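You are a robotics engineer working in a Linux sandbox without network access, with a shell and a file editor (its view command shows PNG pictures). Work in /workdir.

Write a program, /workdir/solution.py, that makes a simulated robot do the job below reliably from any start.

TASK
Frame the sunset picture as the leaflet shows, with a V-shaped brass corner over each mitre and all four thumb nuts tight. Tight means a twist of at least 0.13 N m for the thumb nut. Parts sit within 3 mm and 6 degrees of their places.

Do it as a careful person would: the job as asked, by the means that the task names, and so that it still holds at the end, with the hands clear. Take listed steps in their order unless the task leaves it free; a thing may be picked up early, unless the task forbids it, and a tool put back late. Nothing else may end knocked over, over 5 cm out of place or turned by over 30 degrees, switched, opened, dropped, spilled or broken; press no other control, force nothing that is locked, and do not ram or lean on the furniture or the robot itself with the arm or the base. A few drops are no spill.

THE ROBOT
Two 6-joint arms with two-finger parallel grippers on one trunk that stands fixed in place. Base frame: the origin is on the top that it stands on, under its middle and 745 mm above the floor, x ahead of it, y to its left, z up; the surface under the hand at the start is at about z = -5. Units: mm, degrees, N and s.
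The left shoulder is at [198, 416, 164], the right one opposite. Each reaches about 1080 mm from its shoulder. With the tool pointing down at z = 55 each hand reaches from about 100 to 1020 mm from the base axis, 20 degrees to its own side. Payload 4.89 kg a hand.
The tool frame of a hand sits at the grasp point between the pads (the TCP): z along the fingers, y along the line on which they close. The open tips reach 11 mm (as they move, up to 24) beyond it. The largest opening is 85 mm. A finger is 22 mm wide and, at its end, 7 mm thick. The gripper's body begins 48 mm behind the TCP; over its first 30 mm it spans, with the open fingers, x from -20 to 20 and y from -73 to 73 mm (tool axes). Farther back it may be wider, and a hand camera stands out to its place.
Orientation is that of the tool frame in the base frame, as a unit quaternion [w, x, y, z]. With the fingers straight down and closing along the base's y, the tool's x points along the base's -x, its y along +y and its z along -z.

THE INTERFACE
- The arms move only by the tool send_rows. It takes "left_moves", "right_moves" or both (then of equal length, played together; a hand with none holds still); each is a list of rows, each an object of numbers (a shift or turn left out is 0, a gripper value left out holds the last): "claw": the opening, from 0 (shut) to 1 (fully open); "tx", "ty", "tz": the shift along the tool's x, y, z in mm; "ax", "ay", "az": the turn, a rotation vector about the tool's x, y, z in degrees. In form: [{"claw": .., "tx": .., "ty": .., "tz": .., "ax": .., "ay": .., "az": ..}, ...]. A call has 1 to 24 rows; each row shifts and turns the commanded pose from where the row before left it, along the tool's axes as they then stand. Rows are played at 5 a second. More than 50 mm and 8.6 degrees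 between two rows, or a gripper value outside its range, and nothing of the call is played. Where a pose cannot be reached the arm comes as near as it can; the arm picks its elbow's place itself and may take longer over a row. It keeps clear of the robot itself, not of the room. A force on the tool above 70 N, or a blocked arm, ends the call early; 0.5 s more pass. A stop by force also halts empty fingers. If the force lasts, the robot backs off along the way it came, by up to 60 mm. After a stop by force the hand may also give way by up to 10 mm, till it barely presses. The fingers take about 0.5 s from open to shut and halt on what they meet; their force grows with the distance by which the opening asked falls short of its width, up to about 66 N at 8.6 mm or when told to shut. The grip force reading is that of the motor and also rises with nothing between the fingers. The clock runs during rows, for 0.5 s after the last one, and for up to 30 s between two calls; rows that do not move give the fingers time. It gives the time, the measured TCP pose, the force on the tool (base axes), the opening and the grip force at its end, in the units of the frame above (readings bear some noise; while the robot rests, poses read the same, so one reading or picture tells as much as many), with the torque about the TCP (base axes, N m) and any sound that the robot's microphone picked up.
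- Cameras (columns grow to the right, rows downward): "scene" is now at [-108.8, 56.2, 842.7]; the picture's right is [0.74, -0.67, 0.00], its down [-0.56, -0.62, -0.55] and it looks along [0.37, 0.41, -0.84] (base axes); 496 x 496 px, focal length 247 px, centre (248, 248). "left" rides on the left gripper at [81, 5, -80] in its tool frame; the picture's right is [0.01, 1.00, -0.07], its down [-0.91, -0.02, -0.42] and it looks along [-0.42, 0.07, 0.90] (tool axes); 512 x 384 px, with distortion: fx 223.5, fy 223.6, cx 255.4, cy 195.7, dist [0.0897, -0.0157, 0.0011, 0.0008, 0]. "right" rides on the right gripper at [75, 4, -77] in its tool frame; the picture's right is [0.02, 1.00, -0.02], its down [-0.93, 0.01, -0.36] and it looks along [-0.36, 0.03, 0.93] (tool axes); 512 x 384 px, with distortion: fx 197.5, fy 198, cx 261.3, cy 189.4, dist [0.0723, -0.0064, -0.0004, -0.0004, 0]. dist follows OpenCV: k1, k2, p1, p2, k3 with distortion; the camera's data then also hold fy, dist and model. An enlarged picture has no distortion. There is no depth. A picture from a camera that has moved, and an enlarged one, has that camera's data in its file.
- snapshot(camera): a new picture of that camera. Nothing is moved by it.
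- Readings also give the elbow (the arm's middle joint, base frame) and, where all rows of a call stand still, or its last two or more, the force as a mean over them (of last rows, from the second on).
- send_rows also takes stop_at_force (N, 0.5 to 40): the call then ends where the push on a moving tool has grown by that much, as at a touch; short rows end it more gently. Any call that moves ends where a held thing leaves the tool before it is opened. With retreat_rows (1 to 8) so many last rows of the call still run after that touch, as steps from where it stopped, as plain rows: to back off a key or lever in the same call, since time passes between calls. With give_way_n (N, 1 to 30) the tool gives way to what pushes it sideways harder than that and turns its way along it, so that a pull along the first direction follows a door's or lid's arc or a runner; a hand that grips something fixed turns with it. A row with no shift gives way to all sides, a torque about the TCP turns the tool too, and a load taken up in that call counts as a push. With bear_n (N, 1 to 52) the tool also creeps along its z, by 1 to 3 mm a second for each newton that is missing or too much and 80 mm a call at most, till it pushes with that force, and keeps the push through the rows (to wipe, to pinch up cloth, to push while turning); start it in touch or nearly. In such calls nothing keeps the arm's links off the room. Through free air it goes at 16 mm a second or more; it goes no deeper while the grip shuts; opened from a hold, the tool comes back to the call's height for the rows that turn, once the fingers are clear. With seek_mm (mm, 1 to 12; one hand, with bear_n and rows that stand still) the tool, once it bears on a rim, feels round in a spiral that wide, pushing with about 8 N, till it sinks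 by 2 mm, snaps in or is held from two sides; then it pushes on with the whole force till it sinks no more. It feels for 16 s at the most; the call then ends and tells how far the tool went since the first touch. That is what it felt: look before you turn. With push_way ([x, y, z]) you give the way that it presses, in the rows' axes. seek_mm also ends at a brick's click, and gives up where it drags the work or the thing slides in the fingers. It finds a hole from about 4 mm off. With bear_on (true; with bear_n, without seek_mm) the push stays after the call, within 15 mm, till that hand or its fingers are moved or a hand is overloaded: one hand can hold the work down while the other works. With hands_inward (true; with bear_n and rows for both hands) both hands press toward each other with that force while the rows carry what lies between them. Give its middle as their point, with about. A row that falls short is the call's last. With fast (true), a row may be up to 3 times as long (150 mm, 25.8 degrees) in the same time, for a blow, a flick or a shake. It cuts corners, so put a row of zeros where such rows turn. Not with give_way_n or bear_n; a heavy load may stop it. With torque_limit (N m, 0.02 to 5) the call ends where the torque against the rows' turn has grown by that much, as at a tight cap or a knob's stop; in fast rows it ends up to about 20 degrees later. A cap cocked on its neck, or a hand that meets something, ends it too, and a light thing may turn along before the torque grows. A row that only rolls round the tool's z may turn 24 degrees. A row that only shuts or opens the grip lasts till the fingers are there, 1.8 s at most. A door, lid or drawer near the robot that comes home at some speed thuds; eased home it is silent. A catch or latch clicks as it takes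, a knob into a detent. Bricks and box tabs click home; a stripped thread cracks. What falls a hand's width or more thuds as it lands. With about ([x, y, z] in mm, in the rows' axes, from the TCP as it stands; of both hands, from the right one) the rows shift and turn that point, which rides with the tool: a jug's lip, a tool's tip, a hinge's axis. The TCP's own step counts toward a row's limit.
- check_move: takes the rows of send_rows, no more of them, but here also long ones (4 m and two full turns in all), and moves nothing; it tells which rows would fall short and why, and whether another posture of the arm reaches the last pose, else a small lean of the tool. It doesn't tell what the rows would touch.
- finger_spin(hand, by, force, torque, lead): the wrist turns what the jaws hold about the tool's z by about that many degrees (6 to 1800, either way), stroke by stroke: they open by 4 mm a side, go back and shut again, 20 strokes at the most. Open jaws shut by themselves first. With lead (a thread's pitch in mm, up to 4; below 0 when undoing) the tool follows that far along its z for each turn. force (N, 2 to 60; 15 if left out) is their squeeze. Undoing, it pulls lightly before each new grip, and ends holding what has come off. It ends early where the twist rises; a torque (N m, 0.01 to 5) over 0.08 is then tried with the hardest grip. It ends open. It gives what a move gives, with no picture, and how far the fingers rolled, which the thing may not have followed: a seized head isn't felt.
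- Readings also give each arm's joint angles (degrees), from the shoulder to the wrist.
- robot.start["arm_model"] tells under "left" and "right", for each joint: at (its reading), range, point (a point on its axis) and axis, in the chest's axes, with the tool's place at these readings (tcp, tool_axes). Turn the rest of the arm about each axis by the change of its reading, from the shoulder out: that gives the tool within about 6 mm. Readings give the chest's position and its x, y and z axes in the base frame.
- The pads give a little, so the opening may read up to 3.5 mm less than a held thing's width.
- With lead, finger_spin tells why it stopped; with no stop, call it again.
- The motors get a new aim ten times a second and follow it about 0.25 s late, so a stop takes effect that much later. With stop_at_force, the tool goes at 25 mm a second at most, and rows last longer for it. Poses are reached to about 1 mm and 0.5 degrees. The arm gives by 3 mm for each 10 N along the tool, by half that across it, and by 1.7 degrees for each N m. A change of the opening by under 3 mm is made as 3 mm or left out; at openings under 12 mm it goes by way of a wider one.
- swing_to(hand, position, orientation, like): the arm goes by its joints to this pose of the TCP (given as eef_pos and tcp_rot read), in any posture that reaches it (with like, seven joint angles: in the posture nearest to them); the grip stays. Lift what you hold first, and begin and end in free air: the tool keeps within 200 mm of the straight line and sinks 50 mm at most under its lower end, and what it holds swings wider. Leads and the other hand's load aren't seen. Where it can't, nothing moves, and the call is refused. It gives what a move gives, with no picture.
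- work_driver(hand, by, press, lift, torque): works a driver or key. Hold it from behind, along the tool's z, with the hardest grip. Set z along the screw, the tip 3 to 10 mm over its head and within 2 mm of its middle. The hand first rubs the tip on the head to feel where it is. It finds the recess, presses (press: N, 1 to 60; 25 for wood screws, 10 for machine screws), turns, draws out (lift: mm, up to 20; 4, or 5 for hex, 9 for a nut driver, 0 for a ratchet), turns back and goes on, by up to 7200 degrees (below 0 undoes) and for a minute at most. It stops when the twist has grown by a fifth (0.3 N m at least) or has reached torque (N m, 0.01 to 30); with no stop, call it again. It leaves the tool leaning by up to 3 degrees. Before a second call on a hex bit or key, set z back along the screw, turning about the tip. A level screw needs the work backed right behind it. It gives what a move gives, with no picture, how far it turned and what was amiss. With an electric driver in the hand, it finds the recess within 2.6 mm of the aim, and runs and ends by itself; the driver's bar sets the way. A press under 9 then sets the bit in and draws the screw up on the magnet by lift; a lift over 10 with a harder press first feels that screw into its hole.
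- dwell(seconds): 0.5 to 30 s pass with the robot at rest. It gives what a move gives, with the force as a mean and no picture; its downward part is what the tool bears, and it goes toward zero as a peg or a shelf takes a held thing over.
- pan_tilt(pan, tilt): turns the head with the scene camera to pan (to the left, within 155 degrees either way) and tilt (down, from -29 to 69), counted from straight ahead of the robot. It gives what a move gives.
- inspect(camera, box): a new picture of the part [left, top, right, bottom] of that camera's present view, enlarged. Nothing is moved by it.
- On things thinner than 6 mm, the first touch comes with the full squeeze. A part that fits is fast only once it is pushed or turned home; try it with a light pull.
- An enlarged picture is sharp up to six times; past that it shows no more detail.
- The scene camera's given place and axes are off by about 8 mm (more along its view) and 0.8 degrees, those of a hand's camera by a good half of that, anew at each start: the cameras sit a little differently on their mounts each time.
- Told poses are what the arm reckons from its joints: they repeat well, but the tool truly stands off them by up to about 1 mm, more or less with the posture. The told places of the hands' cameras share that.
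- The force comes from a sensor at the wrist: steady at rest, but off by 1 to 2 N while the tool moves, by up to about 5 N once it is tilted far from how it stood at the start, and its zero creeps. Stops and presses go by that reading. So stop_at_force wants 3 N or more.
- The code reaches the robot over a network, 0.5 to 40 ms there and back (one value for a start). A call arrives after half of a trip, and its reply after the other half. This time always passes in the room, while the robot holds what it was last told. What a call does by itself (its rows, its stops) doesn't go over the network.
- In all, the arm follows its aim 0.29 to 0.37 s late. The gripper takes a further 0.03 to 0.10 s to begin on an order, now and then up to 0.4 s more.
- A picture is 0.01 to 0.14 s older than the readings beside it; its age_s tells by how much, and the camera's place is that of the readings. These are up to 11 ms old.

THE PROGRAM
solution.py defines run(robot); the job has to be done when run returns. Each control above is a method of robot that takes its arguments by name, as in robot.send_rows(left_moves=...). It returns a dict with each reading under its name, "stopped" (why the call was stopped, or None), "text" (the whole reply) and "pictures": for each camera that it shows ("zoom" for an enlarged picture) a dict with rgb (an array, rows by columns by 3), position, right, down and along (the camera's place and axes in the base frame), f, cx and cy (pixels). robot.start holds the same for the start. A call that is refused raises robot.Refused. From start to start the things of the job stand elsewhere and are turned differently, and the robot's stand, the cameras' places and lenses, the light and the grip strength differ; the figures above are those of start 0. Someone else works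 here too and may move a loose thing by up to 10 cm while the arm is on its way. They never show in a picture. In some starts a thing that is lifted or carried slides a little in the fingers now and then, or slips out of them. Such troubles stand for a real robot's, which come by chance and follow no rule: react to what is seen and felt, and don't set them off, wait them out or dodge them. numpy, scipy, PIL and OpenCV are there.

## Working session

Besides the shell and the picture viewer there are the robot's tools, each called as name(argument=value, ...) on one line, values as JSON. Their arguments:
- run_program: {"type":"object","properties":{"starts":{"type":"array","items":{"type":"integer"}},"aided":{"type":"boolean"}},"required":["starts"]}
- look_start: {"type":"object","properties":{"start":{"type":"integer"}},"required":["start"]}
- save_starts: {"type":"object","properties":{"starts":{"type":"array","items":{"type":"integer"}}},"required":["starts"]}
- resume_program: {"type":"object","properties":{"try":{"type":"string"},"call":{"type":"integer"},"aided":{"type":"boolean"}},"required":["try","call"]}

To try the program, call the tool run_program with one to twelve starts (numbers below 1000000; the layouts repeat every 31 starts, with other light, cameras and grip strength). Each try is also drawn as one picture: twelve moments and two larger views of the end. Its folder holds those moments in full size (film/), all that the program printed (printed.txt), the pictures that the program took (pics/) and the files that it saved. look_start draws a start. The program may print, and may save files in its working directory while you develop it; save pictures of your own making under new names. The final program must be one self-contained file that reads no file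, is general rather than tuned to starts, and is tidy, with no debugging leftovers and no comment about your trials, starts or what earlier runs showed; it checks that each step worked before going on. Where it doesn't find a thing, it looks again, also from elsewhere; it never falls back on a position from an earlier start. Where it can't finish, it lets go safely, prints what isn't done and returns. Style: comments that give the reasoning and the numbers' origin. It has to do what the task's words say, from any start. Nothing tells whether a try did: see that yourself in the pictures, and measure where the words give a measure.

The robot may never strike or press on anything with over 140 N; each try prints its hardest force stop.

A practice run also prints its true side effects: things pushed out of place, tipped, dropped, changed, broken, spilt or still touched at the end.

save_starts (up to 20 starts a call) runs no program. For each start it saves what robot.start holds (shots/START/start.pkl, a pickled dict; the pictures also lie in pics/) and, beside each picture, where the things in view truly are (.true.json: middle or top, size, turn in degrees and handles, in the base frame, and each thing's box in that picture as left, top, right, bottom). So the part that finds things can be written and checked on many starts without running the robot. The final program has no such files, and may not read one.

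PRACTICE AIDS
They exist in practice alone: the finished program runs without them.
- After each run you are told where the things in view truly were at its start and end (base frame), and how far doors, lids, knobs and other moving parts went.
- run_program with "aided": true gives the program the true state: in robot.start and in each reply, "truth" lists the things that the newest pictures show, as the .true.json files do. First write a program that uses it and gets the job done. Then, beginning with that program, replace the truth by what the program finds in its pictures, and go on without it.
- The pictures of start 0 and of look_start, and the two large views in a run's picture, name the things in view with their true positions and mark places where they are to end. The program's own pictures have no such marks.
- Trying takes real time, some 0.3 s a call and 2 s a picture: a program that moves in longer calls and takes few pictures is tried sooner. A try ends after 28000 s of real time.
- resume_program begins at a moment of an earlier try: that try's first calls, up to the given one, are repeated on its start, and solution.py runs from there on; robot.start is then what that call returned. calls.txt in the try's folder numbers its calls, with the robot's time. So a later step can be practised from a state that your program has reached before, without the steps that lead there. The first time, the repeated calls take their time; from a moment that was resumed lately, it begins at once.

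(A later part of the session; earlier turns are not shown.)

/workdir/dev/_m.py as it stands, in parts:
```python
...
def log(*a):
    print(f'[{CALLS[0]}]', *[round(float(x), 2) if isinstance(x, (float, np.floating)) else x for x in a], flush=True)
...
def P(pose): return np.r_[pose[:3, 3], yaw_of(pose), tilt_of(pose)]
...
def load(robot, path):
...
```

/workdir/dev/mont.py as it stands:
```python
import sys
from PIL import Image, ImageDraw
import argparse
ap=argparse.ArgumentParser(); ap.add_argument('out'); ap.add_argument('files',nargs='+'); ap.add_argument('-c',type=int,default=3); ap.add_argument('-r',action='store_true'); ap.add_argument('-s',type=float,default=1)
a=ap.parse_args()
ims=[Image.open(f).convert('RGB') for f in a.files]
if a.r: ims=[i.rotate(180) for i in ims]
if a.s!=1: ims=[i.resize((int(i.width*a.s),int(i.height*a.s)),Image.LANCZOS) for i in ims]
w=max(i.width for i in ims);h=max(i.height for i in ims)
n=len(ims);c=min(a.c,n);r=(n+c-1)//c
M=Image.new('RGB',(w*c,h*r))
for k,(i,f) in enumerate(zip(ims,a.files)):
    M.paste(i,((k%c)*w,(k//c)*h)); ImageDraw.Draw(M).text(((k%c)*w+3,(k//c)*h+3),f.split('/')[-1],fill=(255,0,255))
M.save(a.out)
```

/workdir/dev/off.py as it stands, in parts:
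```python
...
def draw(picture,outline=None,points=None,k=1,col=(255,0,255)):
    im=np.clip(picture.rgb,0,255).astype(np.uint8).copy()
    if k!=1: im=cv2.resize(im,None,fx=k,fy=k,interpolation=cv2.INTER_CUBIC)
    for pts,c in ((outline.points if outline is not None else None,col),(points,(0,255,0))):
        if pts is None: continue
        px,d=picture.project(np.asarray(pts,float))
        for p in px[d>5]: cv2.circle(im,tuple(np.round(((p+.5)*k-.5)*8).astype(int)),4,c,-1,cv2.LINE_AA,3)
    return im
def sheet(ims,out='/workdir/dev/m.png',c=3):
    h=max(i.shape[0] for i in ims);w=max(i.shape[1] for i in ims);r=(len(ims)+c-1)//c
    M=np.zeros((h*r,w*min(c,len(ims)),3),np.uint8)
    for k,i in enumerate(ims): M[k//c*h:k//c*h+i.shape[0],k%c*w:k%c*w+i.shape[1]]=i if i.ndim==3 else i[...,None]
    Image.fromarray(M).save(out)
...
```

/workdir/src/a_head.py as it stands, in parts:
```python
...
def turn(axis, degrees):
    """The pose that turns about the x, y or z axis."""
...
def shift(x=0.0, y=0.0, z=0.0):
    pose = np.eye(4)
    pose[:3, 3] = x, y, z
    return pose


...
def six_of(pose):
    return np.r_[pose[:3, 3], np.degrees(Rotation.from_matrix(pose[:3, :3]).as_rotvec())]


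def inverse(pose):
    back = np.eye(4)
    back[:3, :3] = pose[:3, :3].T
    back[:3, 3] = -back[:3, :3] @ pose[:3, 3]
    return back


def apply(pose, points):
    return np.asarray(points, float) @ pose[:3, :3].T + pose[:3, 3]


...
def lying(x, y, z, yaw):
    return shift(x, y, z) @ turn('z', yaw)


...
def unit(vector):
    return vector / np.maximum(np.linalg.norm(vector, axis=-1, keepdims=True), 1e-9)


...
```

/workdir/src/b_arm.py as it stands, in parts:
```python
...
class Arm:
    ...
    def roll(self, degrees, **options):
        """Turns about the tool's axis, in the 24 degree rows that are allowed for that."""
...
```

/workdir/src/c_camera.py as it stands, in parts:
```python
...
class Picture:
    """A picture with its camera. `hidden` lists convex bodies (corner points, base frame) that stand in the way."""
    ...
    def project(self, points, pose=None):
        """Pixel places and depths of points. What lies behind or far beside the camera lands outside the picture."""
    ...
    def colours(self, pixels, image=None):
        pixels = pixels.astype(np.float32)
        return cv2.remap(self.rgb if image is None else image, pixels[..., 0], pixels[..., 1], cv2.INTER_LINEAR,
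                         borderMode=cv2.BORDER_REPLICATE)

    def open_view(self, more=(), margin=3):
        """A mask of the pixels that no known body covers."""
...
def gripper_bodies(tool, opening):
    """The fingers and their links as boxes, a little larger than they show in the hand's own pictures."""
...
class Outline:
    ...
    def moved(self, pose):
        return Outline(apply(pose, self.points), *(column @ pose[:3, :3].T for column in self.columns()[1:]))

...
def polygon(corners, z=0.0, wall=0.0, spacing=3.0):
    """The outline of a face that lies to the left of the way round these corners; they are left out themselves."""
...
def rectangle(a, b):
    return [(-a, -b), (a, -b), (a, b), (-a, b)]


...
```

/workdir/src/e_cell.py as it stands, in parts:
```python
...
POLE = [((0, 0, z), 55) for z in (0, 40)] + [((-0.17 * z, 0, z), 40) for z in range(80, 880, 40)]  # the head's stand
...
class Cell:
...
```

```bash
cd /workdir; grep -v "truth thumb nut \[\(509\|493\|487\)" runs/023_start27/printed.txt
```

```text
[351] plan 30.6 [  0.     0.    28.21 180.     0.  ] [111.55  84.47  28.16   0.     0.  ]
[355] nut [-0.33 -0.79 -0.   -0.    0.    0.  ] 0.92 48
[359] short 0.0 opening 20.4 20.36 77.0 [ 0.2 -0.3 -0.3]
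[360] opening 20.4 [ 0.6  0.2 -0.5]
[365] stud [0.4 0.3 0. ] 0.61
[370] in hand [-0.56 -0.33 -0.16  0.   -0.   -0.  ] 0.96 56
[371]    settle [-0.52  0.54  0.04  0.16 -0.    0.07] [-0.19  0.12  0.02]
[372]    settle [ 0.16  0.21  0.14  0.16 -0.    0.07] [0.04 0.06 0.06]
[372] settled [  0.16   0.21 -13.4    0.16  -0.     0.07] [ 0.1 -0.7  0.2]
[373] short 9.1 [-0.44  0.14 -9.1   0.16 -0.    0.07] [-0.3 -0.4  0.6]
[374] wiggle 0.3 [-0.34  0.23 -6.6   0.16 -0.    0.07] [-1.9  0.4  5.2]
[375]    rest [-0.34  0.23 -6.6   0.16 -0.    0.07] [-1.8  0.7  5.3]
[376] stroke 0 None [  0.63  -0.71  -6.2    0.1    0.09 106.28] [-4.2  3.7  4.1] [-0.03  0.08 -0.01] 20.4
[380]    truth frame back panel [339.0, 141.0, 24.0] -92.0 0 [-2.0, 50.0]
[380]    truth thumb nut [419.0, 26.0, 53.0] 161.0 0 [46.0, 61.0]
[381] stroke 1 None [  0.17   0.31  -3.8   -0.18   0.19 106.4 ] [ 1.2 -0.4  0. ] [ 0.07  0.17 -0.02] 20.4
[385] stroke 2 None [  0.37   0.4   -2.8   -0.28   0.29 106.64] [ 0.1 -0.3  0.5] [ 0.01  0.04 -0.02] 20.4
[389]    truth frame back panel [339.0, 141.0, 24.0] -92.0 0 [-2.0, 50.0]
[389]    truth thumb nut [419.0, 26.0, 52.0] -142.0 0 [44.0, 59.0]
[390] stroke 3 None [  0.37   0.3   -2.3    0.     0.19 106.53] [ 0.5 -0.1  0.2] [ 0.01  0.11 -0.01] 20.4
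[394] stroke 4 None [  0.56   0.19  -1.1   -0.28   0.29 106.75] [-0.4 -0.7 -0.1] [ 0.13 -0.01 -0.01] 20.0
[398]    truth frame back panel [339.0, 141.0, 24.0] -92.0 0 [-2.0, 50.0]
[398]    truth thumb nut [419.0, 26.0, 50.0] -87.0 0 [43.0, 57.0]
[399] stroke 5 None [  0.16   0.01  -0.6   -0.28   0.29 106.28] [ 0.6 -0.9  0.1] [ 0.08  0.1  -0.03] 20.4
[402]    TEXT stopped in row 2 (left hand): the held thing left the tool; the commanded pose is now the measured one
[403] stroke 6 None [  0.36   0.     0.6   -0.37   0.01 106.4 ] [ 0.4 -0.6 -2.7] [ 0.05  0.02 -0.01] 20.0
[407]    truth frame back panel [339.0, 141.0, 24.0] -92.0 0 [-2.0, 50.0]
[407]    truth thumb nut [419.0, 26.0, 49.0] 4.0 0 [41.0, 56.0]
[408] stroke 7 None [  0.15  -0.19   0.9   -0.18   0.19 106.53] [0.6 0.1 0.9] [0.06 0.06 0.  ] 20.0
[412] stroke 8 stopped in row 6 (left hand): the torque grew by the amount asked; the commanded pose is now the measured one [   0.14   -0.29    1.4    -0.01   -0.2  -132.71] [0.2 0.4 0. ] [-0.03  0.03 -0.02] 20.0
[415]   twist 0.03 73.2
[416]   twist 0.02 71.2
[417]   twist 0.03 69.2
[418]   twist 0.02 67.2
[419]   twist 0.1 65.2
[420]   twist 0.11 63.3
[421]   twist 0.09 61.4
[422]   twist 0.12 59.5
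[423]   twist 0.16 57.4
[424]   twist 0.12 55.5
[425]   twist 0.11 53.5
[426]   twist 0.18 51.6
[427]   twist 0.22 49.6
[428]   twist 0.24 47.5
[429]   twist 0.23 45.6
[430]    truth frame back panel [339.0, 141.0, 24.0] -92.0 0 [-2.0, 50.0]
[430]    truth thumb nut [419.0, 26.0, 48.0] -68.0 0 [40.0, 55.0]
[434]    truth frame back panel [339.0, 141.0, 24.0] -92.0 0 [-2.0, 50.0]
[434]    truth thumb nut [419.0, 26.0, 48.0] -68.0 0 [40.0, 55.0]
[435] stroke 9 stopped in row 2 (left hand): the torque grew by the amount asked; the commanded pose is now the measured one [  0.14  -0.49   1.9    0.11   0.1  140.62] [ 0.  -0.3 -0.2] [ 0.04 -0.01 -0.09] 19.6
[438]   twist 0.22 159.5
[439]   twist 0.16 157.7
[440]   twist 0.24 155.7
[441]   twist 0.31 153.7
[442]    truth frame back panel [339.0, 141.0, 24.0] -93.0 0 [-2.0, 50.0]
[442]    truth thumb nut [418.0, 26.0, 48.0] -76.0 0 [40.0, 55.0]
[447]    truth frame back panel [339.0, 141.0, 24.0] -93.0 0 [-2.0, 50.0]
[447]    truth thumb nut [418.0, 26.0, 48.0] -76.0 0 [40.0, 55.0]
[447] panel [-0.06 -0.87  0.98 -0.26] 0.77 359
[447] CHECK nut [ 0.22  1.22 -0.   -0.   -0.   -0.  ] 0.75 52
[447] plan 21.34 [ 0.    0.   28.21 30.    0.  ] [-111.55   84.47   28.16   90.      0.  ]
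[451] nut [-1.4   0.18 -0.    0.    0.    0.  ] 0.81 48
[455] short 0.0 opening 20.4 20.36 77.5 [-0.3 -0.4  0.7]
[456] opening 20.4 [-0.2 -0.2 -1. ]
[461] stud [0.5 1.4 0. ] 0.46
[466] in hand [ 0.01 -0.31 -0.01  0.   -0.   -0.  ] 0.98 56
[467]    settle [-0.09  0.21 -0.22 -0.11 -0.03  0.08] [-0.01  0.1  -0.06]
[467] settled [ -0.09   0.21 -13.76  -0.11  -0.03   0.08] [-1.1 -0.7 -0.2]
[468] short 10.36 [ -0.32   0.43 -10.36  -0.11  -0.03   0.08] [-0.1 -0.7  0.7]
[469] wiggle 0.3 [ -0.32   0.43 -10.36  -0.08  -0.14   0.08] [-0.8 -0.8  3.2]
[470]    rest [ -0.32   0.43 -10.36  -0.11  -0.03   0.08] [-1.  -0.8  3.2]
[471] wiggle 1.2 [ -0.27   0.12 -10.36  -0.11  -0.03   0.08] [-0.1 -0.3  3.6]
[472]    rest [ -0.18   0.16 -10.36  -0.11  -0.03   0.08] [ 0.  -0.6  3.5]
[473] wiggle 2.2 [ 0.01 -0.42 -6.36 -0.22 -0.05  0.08] [-3.   3.8  4.4]
[474]    rest [ 0.01 -0.42 -6.36 -0.11 -0.03  0.08] [-2.7  3.3  3.9]
[475] stroke 0 None [ 0.14 -0.46 -6.36  0.03 -0.11 18.43] [-2.4  3.8  3.2] [ 0.02  0.02 -0.01] 20.4
[479]    truth frame back panel [340.0, 142.0, 24.0] -93.0 0 [-2.0, 50.0]
[479]    truth thumb nut [419.0, 26.0, 48.0] -76.0 0 [40.0, 55.0]
[479]    truth thumb nut [431.0, 249.0, 54.0] -21.0 0 [46.0, 61.0]
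[480] stroke 1 None [-0.22 -0.2  -4.46 -0.17 -0.28 18.77] [-0.9 -0.1 -0.5] [ 0.17 -0.04  0.02] 20.4
[483]    TEXT stopped in row 2 (left hand): the held thing left the tool; the commanded pose is now the measured one
[484] stroke 2 None [-0.17 -0.29 -3.46  0.    0.   18.43] [-0.2  0.3 -3.2] [ 0.06  0.02 -0.01] 20.4
[488]    truth frame back panel [340.0, 142.0, 24.0] -93.0 0 [-2.0, 50.0]
[488]    truth thumb nut [419.0, 27.0, 48.0] -76.0 0 [40.0, 55.0]
[488]    truth thumb nut [430.0, 250.0, 52.0] 36.0 0 [45.0, 59.0]
[489] stroke 3 None [-0.18 -0.06 -3.56  0.    0.   18.43] [-0.7  0.1 -0.3] [ 0.05 -0.05  0.  ] 20.4
[493] stroke 4 None [-0.04 -0.33 -2.36 -0.25  0.06 18.66] [-0.8  0.6 -0.2] [-0.02 -0.03 -0.01] 20.0
[497]    truth frame back panel [340.0, 142.0, 24.0] -93.0 0 [-2.0, 50.0]
[497]    truth thumb nut [419.0, 27.0, 48.0] -76.0 0 [40.0, 55.0]
[497]    truth thumb nut [430.0, 250.0, 50.0] 92.0 0 [43.0, 58.0]
[498] stroke 5 None [ 0.23 -0.19 -1.66 -0.08 -0.14 18.43] [-0.5  0.4  0. ] [-0.02 -0.02  0.01] 20.0
[502] stroke 6 None [ 0.14 -0.24 -1.26  0.    0.   18.43] [-0.1  0.2 -0.2] [0.   0.02 0.  ] 20.4
[506]    truth frame back panel [340.0, 142.0, 24.0] -93.0 0 [-2.0, 50.0]
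[506]    truth thumb nut [419.0, 27.0, 48.0] -76.0 0 [40.0, 55.0]
[506]    truth thumb nut [430.0, 250.0, 49.0] 149.0 0 [41.0, 56.0]
[507] stroke 7 None [ 0.14 -0.46 -0.16 -0.25  0.06 18.66] [ 0.  -0.4  0.4] [0.06 0.03 0.  ] 20.0
[511] stroke 8 stopped in row 7 (left hand): the torque grew by the amount asked; the commanded pose is now the measured one [  0.23  -0.64   0.34  -0.08   0.34 172.83] [-0.2 -0.6  0. ] [ 0.08  0.   -0.08] 20.0
[514]   twist -0.06 39.1
[515]   twist 0.21 37.2
[516]   twist 0.02 35.2
[517]   twist -0.03 33.3
[518]   twist 0.21 31.3
[519]   twist 0.33 29.5
[520]    truth frame back panel [340.0, 143.0, 24.0] -93.0 0 [-2.0, 50.0]
[520]    truth thumb nut [419.0, 27.0, 48.0] -76.0 0 [40.0, 55.0]
[520]    truth thumb nut [429.0, 250.0, 48.0] 43.0 0 [40.0, 55.0]
[525]    truth frame back panel [340.0, 143.0, 24.0] -93.0 0 [-2.0, 50.0]
[525]    truth thumb nut [419.0, 27.0, 48.0] -76.0 0 [40.0, 55.0]
[525]    truth thumb nut [429.0, 250.0, 48.0] 43.0 0 [40.0, 55.0]
[525] panel [-0.06  0.23  1.11 -0.03] 0.88 360
[525] CHECK nut [0.74 1.25 0.   0.   0.   0.  ] 0.7 50
```

```bash
cd /workdir
cat dev/tab.txt | cut -c1-260 | head -70; cat dev/tab.py
```

```text
== 0 [207.1, 919.4, 331.1] [382.6, 67.9, 300.7] [47.7, 56.7]
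    frame back panel (211,660,21 y88 t0)[250, 198, 51]
    sunset picture (259,1066,80 y-178 t90)[210, 158, 3]
    black spacer (193,929,4 y-80 t5)[210, 158, 5]
    cream window mount (367,912,9 y-83 t0)[210, 158, 3]
    clear pane (257,1113,80 y-178 t90)[210, 158, 3]
    long frame rail (309,315,7 y-177 t0)[250, 27, 23] (316,440,7 y14 t0)
    short frame rail (282,366,7 y6 t0)[197, 27, 23] (269,488,7 y-174 t0)
    brass corner (245,212,10 y-75 t0)[56, 56, 4] (318,231,10 y-74 t0) (393,258,10 y91 t0) (471,276,10 y104 t0)
    thumb nut (436,702,2 y47 t0)[20, 20, 14] (356,710,2 y-148 t0) (340,595,2 y-86 t0)
== 1 [558.6, 52.1, 315.0] [503.8, -359.0, 239.6] [8.5, 64.2]
    frame back panel (220,27,18 y-7 t0)[226, 179, 46]
    sunset picture (283,461,72 y-175 t90)[190, 142, 3]
    black spacer (255,288,3 y-83 t5)[190, 142, 5]
    cream window mount (444,295,7 y-96 t0)[190, 142, 3]
    long frame rail (299,-293,5 y3 t0)[226, 25, 21] (324,-187,5 y5 t0)
    short frame rail (366,-231,5 y1 t0)[178, 25, 21] (378,-116,5 y21 t0)
    brass corner (212,-410,9 y116 t0)[50, 50, 4] (287,-401,9 y-66 t0) (361,-384,9 y108 t0) (434,-363,9 y89 t0)
    thumb nut (477,47,1 y-77 t0)[18, 18, 13] (388,8,1 y107 t0) (392,95,1 y150 t0) (472,153,1 y52 t0)
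== 2 [551.5, 286.8, 270.4] [537.2, -161.5, 275.7] [18.1, 63.3]
    frame back panel (375,185,24 y-91 t0)[248, 196, 50]
    black spacer (484,449,13 y89 t0)[208, 156, 5]
    cream window mount (327,433,12 y90 t0)[208, 156, 3]
    clear pane (367,583,83 y-4 t90)[208, 156, 3]
    long frame rail (146,-146,10 y164 t0)[247, 27, 23] (419,-176,10 y-10 t0)
    short frame rail (211,-76,10 y157 t0)[195, 27, 23] (330,25,10 y-180 t0)
    brass corner (150,-219,12 y-104 t0)[55, 55, 4] (219,-239,12 y88 t0) (289,-268,12 y-112 t0) (370,-297,12 y92 t0)
    thumb nut (387,-68,6 y70 t0)[20, 20, 14] (400,-110,6 y-124 t0) (504,-73,6 y77 t0)
    framing leaflet (636,85,128 y-94 t0)[409, 188, 258]
== 3 [573.8, 226.6, 294.1] [523.0, -202.6, 240.9] [17.4, 65.4]
    frame back panel (268,107,18 y-90 t0)[230, 182, 47]
    black spacer (307,415,6 y-79 t4)[193, 145, 5]
    cream window mount (497,419,7 y-95 t0)[193, 145, 3]
    long frame rail (350,-46,5 y3 t0)[230, 25, 21] (360,-96,5 y1 t0)
    short frame rail (334,-182,5 y-6 t0)[181, 25, 21] (113,-76,5 y-85 t0)
    brass corner (190,-298,9 y-82 t0)[51, 51, 4] (269,-297,9 y-74 t0) (352,-296,9 y-77 t0) (445,-297,9 y-90 t0)
    thumb nut (471,67,1 y93 t0)[18, 18, 13] (392,195,1 y-40 t0) (397,57,1 y-128 t0)
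    framing leaflet (619,74,121 y-88 t0)[400, 184, 253]
    corner rest (316,-299,1 y-90 t0)[58, 333, 12]
== 4 [632.2, 194.4, 298.4] [491.8, -269.8, 281.3] [8.3, 67.1]
    frame back panel (298,21,23 y68 t0)[227, 180, 46]
    sunset picture (345,534,77 y-6 t90)[191, 143, 3]
    black spacer (226,363,12 y-112 t5)[191, 143, 5]
    cream window mount (421,318,14 y-107 t0)[191, 143, 3]
    clear pane (340,491,77 y-6 t90)[191, 143, 3]
    long frame rail (288,-209,10 y174 t0)[227, 25, 21] (322,-168,10 y-6 t0)
    short frame rail (119,-90,10 y-107 t0)[179, 25, 21] (353,-288,10 y-16 t0)
    brass corner (245,-351,13 y88 t0)[51, 51, 4] (325,-369,13 y-93 t0) (404,-386,13 y-78 t0)
    thumb nut (436,47,6 y-61 t0)[18, 18, 13] (435,157,6 y-5 t0) (437,-227,6 y125 t0)
    framing leaflet (592,-26,136 y-96 t0)[431, 197, 272]
== 5 [510.9, 231.9, 242.8] [519.3, -213.2, 240.5] [14.7, 60.1]
    frame back panel (295,126,21 y-89 t0)[248, 196, 50]
    sunset picture (294,527,80 y180 t90)[208, 156, 3]
    black spacer (243,396,11 y-91 t0)[208, 156, 5]
    cream window mount (434,384,10 y-88 t0)[208, 156, 3]
    long frame rail (181,-263,7 y178 t0)[247, 27, 23] (296,-100,7 y-7 t0)
    short frame rail (341,-32,7 y-2 t0)[195, 27, 23] (228,-162,7 y-178 t0)
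    brass corner (199,-371,10 y-82 t0)[55, 55, 4] (275,-356,10 y116 t0) (362,-352,10 y-83 t0) (437,-345,10 y94 t0)
    thumb nut (439,29,3 y-57 t0)[20, 20, 14] (468,231,3 y35 t0) (433,103,3 y117 t0)
    framing leaflet (603,43,133 y-90 t0)[436, 200, 276]
== 6 [515.6, 399.5, 237.1] [474.6, 18.4, 271.5] [29.8, 57.7]
    frame back panel (264,324,20 y-82 t0)[221, 175, 45]
    cream window mount (399,559,10 y-76 t0)[186, 139, 3]
    long frame rail (258,133,7 y-2 t0)[221, 24, 20] (288,25,7 y11 t0)
    short frame rail (320,-72,7 y-172 t0)[174, 24, 20] (119,-31,7 y117 t0)
    brass corner (231,-138,11 y-89 t0)[49, 49, 4] (318,-137,11 y-83 t0) (401,-134,11 y-84 t0) (484,-135,11 y80 t0)
    thumb nut (453,389,4 y-114 t0)[18, 18, 13] (455,201,4 y-111 t0) (483,35,4 y-179 t0) (595,-86,4 y-91 t0)
    framing leaflet (611,165,125 y-87 t0)[406, 186, 256]
    light switch rocker (695,572,450 y999 t999)[]
== 7 [549.7, 112.8, 309.1] [562.1, -419.6, 250.7] [8.0, 56.0]
import json,pickle,sys
for i in range(34):
    d=json.load(open(f'shots/{i}/pics/000_scene.true.json'))
    s=pickle.load(open(f'shots/{i}/start.pkl','rb'))
    print('==',i,s['left_eef_pos'],s['right_eef_pos'],s['head pan, tilt'])
    out={}
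    for t in d['things']:
        out.setdefault(t['name'],[]).append('(%d,%d,%d y%d t%d)'%(*t['centre'],t.get('yaw',999),t.get('tilt',999))+('' if len(out[t['name']]) else str([int(v) for v in t.get('size',[])])))
    for k,v in out.items(): print('   ',k,' '.join(v))
```

```bash
cd /workdir; python3 dev/mont.py dev/m.png $(for i in 0 1 2 3 4 5 6 7 8 9 10 11 12 13 14 15; do ls shots/$i/pics/*scene.png; done) -c 4 -s 0.9
```

```text
(no output)
```

View /workdir/dev/m.png

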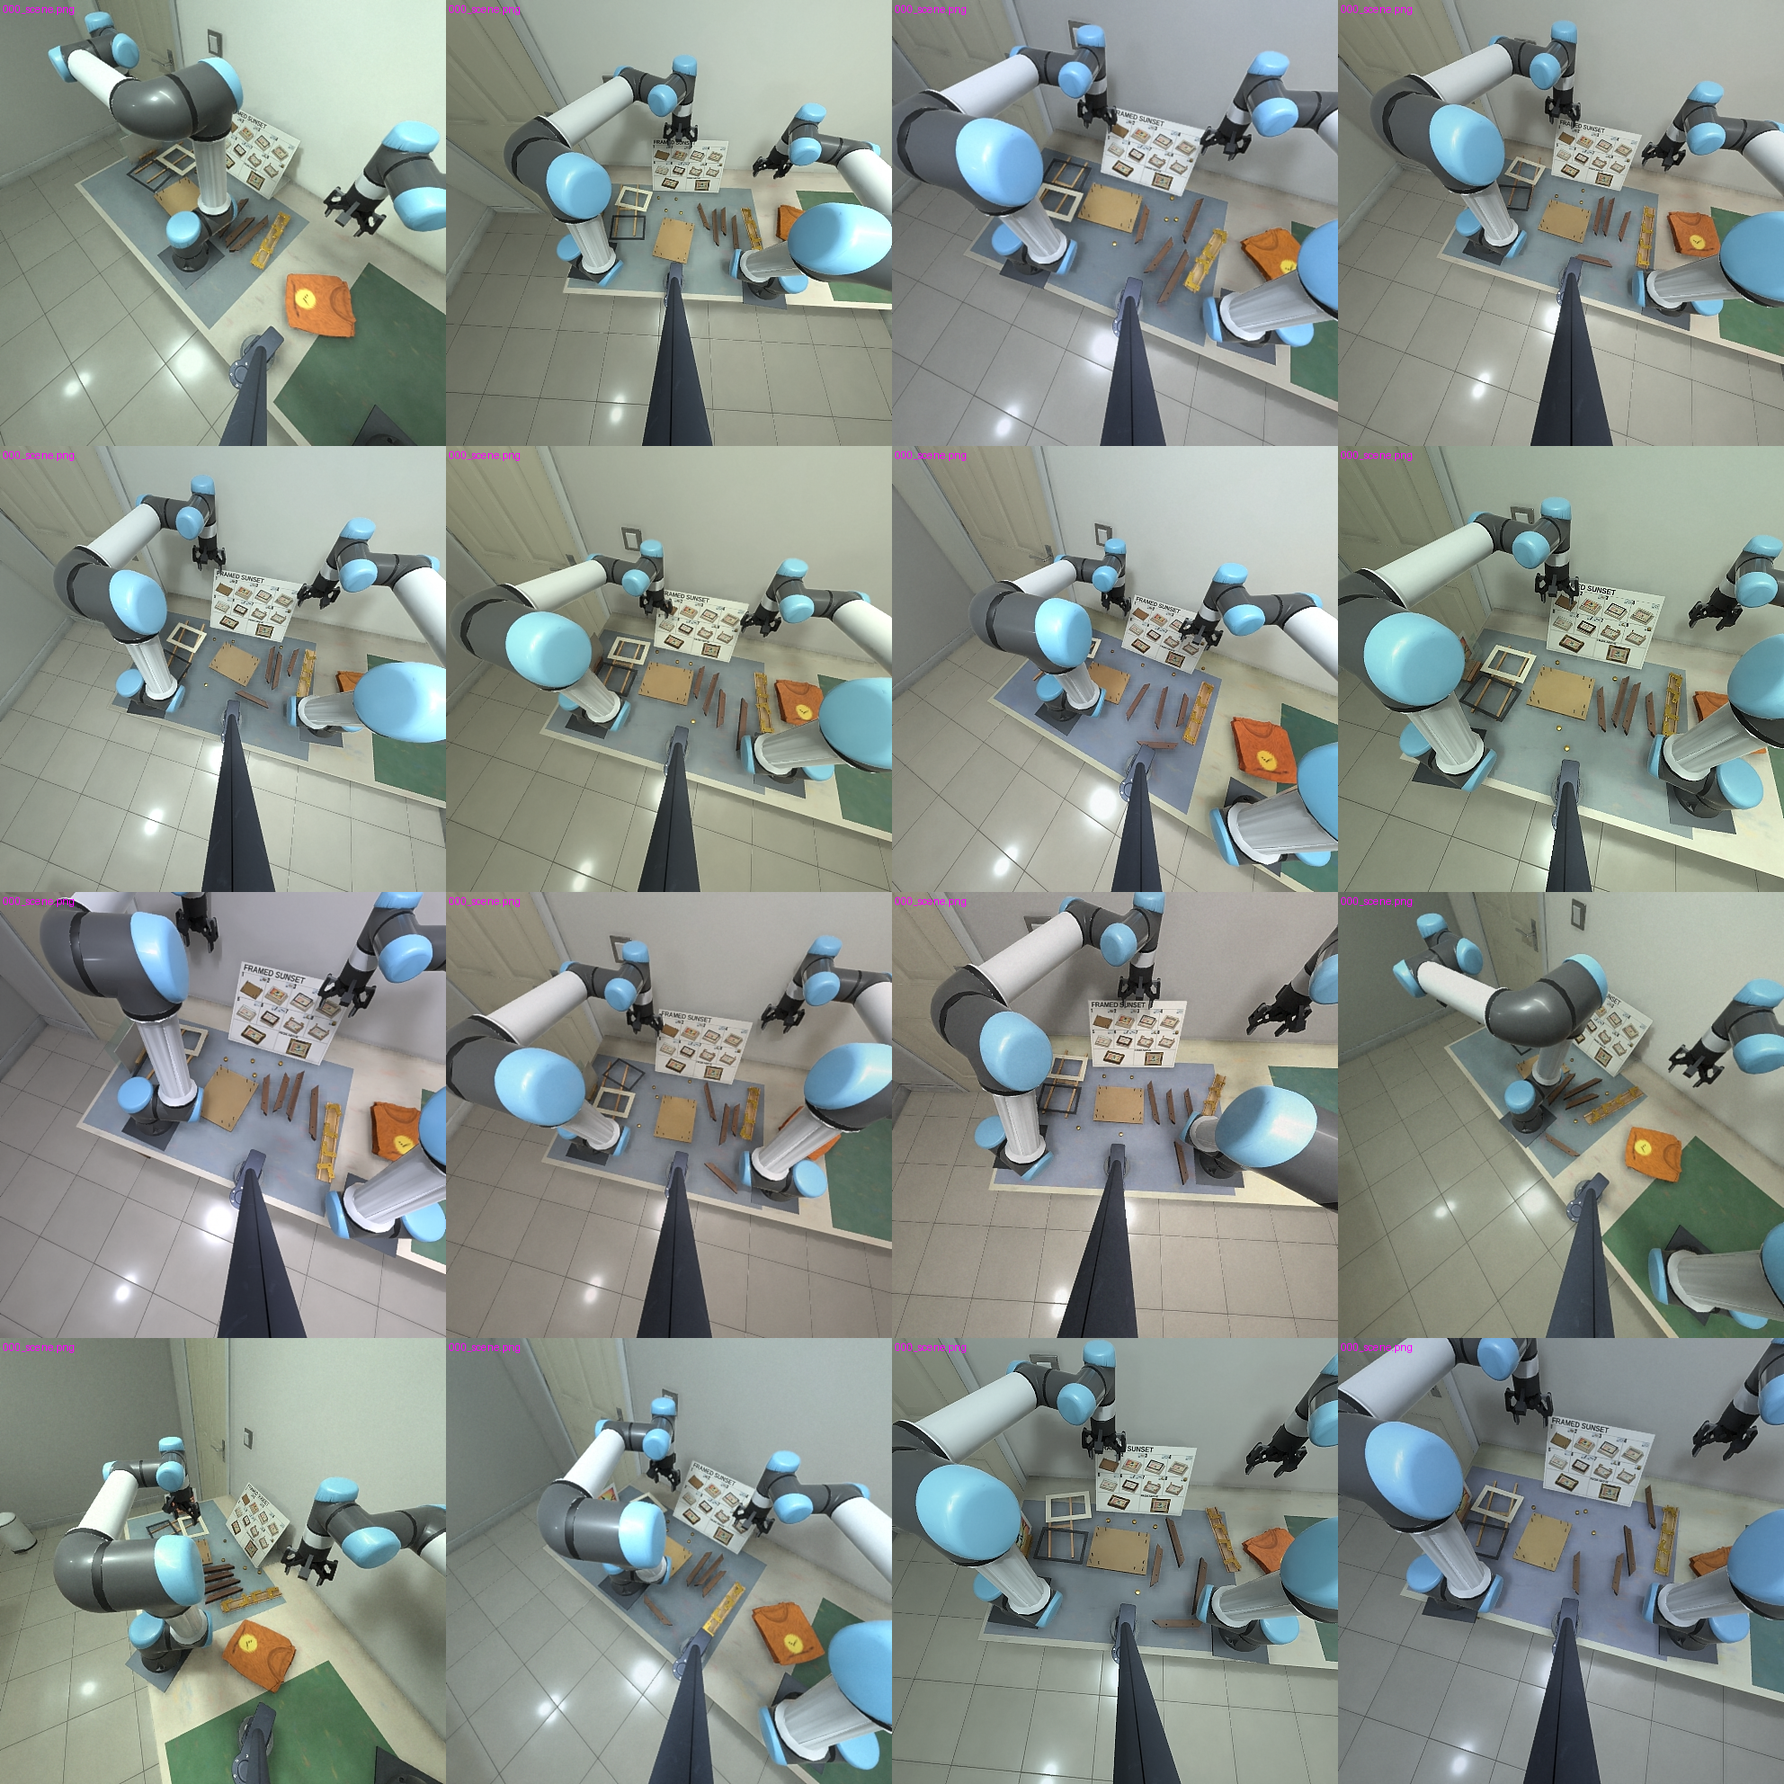

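```bash
cd /workdir; cat > src/i_find.py <<'E'

# ---------------------------------------------------------------------------------------------------------------------
# Finding the leaflet. It tells where the wall is and which way the kit is laid out.

def ground_grid(frame, xs, ys, height=0.0):
    """Points of a level grid: rows go along y, columns along x."""
    return apply(frame, np.stack([*np.meshgrid(xs, ys), np.full((len(ys), len(xs)), height)], -1))


def sample(picture, image, points, mask):
    """An image's values at points (a two-dimensional array of them), and where these are in view."""
    pixels, depth = picture.project(points)
    seen = (pixels >= 0).all(-1) & (pixels <= picture.size - 1).all(-1) & (depth > 20)
    return picture.colours(pixels, image), seen & (picture.colours(pixels, mask) > 0)


def arm_bodies(cell, but=None):
    """The arms and the head's stand as small convex bodies, to mask them in pictures."""
    ball = unit(np.array([p for p in itertools.product((-1, 0, 1), repeat=3) if any(p)], float))[::2]
    spheres = list(POLE)
    for arm in (cell.left, cell.right):
        keep = arm.chain.link < (5 if arm is but else 6)
        spheres += zip(arm.chain.spheres(arm.joints)[keep], arm.chain.radii[keep])
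    bodies = [centre + 1.15 * radius * np.r_[ball, -ball] for centre, radius in spheres]
    return bodies + [body for arm in (cell.left, cell.right) for body in gripper_bodies(arm.pose, arm.opening)]


def find_leaflet(cell, picture):
    """The leaflet's pose and a mark for it. Its foot is a step from mat to white paper, with print on the slope behind."""
    mask = picture.open_view(margin=1).astype(np.float32)
    light = np.log(picture.rgb.min(2) + 10)  # only white is bright in all three colours
    inked = cv2.blur(np.clip(cv2.morphologyEx(light, cv2.MORPH_BLACKHAT, np.ones((9, 9))) / 0.4, 0, 1), (5, 5))
    xs, ys = np.arange(200, 1100, 5.0), np.arange(-900, 1300, 10.0)
    found = []
    for yaw in np.arange(-60, 61, 2.0):
        frame = lying(0, 0, cell.table, yaw)
        values, seen = sample(picture, light, ground_grid(frame, xs, ys), mask)
        seen = seen & np.roll(seen, 2, 1) & np.roll(seen, -2, 1)
        step = np.clip((np.roll(values, -1, 1) - np.roll(values, 1, 1)) / 0.2, -1, 1) * seen
        score = cv2.blur(step, (1, 41)) / np.maximum(cv2.blur(seen * 1.0, (1, 41)), 0.6)
        score -= 0.3 * cv2.blur(np.roll(step, 24, 0) + np.roll(step, -24, 0), (1, 5))
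        rows, columns = np.nonzero((score == maximum_filter(score, (9, 5))) & (score > 0.25))
        found += [(score[row, column], frame @ shift(xs[column], ys[row])) for row, column in zip(rows, columns)]
    board = ground_grid(turn('y', -54), np.arange(20, 300, 15.0), np.arange(-285, 286, 15.0))
    inside = np.abs(board[..., 1]) < 195
    beside = np.abs(board[..., 1]) > 225
    marks = [(0.0, None)]
    for score, pose in found:
        ink, seen = sample(picture, inked, apply(pose, board), mask)
        around = ink[seen & beside].sum() / max((seen & beside).sum(), 30)
        marks.append((score * (np.minimum(ink, 0.5)[seen & inside].sum() / max((seen & inside).sum(), 250) - around), pose))
    return max(marks, key=lambda mark: mark[0]), sorted(marks, key=lambda m: -m[0])
E
cat > /tmp/t4.py <<'E'
exec(open('/workdir/dev/off.py').read())
ims=[]
for i in range(34):
    class R: start=pickle.load(open(f'/workdir/shots/{i}/start.pkl','rb'))
    cell=Cell(R); t0=time.time()
    p=Picture(R.start['pictures']['scene'],hidden=arm_bodies(cell))
    (m,pose),marks=find_leaflet(cell,p)
    second=next(((mm,q) for mm,q in marks if q is not None and np.linalg.norm(q[:3,3]-pose[:3,3])>120),(0,None))[0]
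    th=[t for t in json.load(open(f'/workdir/shots/{i}/pics/000_scene.true.json'))['things'] if t['name']=='framing leaflet']
    tr=None
    if th: t=th[0]; tr=six_of(inverse(lying(*t['centre'][:2], t['foot_top_z'][0], t['yaw'] + 90) @ shift(-t['size'][1] / 2))@pose)[[0,1,5]]
    print(i,round(m,3),round(second,3),P(pose)[[0,1,3]],tr,round(time.time()-t0,1))
    o=polygon(rectangle(162,210),spacing=6).moved(pose@turn('y',-54)@shift(162))
    im=draw(p,o); im[p.open_view(margin=1)==0]//=2; ims.append(im[20:320,60:440])
sheet(ims,c=6)
E
python3 /tmp/t4.py
```

```text
0 0.214 0.13 [513.19 617.3    4.  ] None 1.2
1 0.368 0.122 [528.4   -4.79   6.  ] None 1.6
2 0.197 0.09 [544.21 111.08  -2.  ] [ 0.61 19.61  2.  ] 1.4
3 0.184 0.083 [552.92  69.34   2.  ] [25.79 -2.35  0.  ] 1.5
4 0.246 0.102 [478.42 -40.23  -6.  ] [-12.97 -26.02   0.  ] 1.5
5 0.195 0.095 [507.15  84.83  -4.  ] [ 4.15 41.83 -4.  ] 1.6
6 0.224 0.085 [526.72 137.08   4.  ] [  7.38 -23.47   1.  ] 1.3
7 0.311 0.149 [555.17 -37.63  -8.  ] None 1.5
8 0.277 0.093 [553.8   88.37   6.  ] None 1.3
9 0.218 0.102 [480.  20.   0.] None 1.4
10 0.253 0.132 [495.08 -55.6    4.  ] [-2.55 -9.56  1.  ] 1.5
11 0.205 0.091 [567.58 473.26  -6.  ] None 1.1
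12 0.274 0.123 [778.43 419.73 -38.  ] None 1.5
13 0.169 0.103 [528.08 336.64  -6.  ] None 1.2
14 0.228 0.125 [532.2  -12.91   4.  ] [ -0.47 -13.52   0.  ] 1.6
15 0.189 0.105 [551.45   1.54  -4.  ] None 1.4
16 0.256 0.112 [541.86 -96.35  -8.  ] [ 5.64  4.3  -1.  ] 1.6
17 0.21 0.079 [508.99  37.79   2.  ] [ 7.84 -0.5  -1.  ] 1.4
18 0.252 0.154 [532.86 -96.23  -6.  ] [ 6.42  6.77 -1.  ] 1.7
19 0.273 0.104 [562.23  59.36   4.  ] None 1.6
20 0.297 0.128 [557.03  81.34  -4.  ] None 1.8
21 0.221 0.14 [571.97 240.11   2.  ] None 1.4
22 0.218 0.144 [554.94 -51.41   4.  ] None 1.4
23 0.218 0.099 [520.13 -16.32  -4.  ] [ 2.49 13.01  0.  ] 1.6
24 0.297 0.102 [523.13 116.78   4.  ] [-15.71  12.34  -1.  ] 1.5
25 0.294 0.131 [527.93 -68.47  -2.  ] [5.76 3.46 0.  ] 1.4
26 0.206 0.108 [547.49  43.01  -6.  ] None 1.6
27 0.239 0.165 [549.95  51.76  -4.  ] None 1.6
28 0.309 0.103 [520.8  148.97  -8.  ] None 1.5
29 0.225 0.111 [ 535.52 -105.56   -8.  ] [-1.17 -8.46 -1.  ] 1.4
30 0.291 0.111 [533.59 -32.86   4.  ] [-13.8  -12.19  -2.  ] 1.6
31 0.171 0.155 [516.45 587.2    6.  ] None 1.2
32 0.235 0.075 [541.47  -2.23   4.  ] None 1.4
33 0.217 0.085 [532.79  93.06  -4.  ] None 1.4
```

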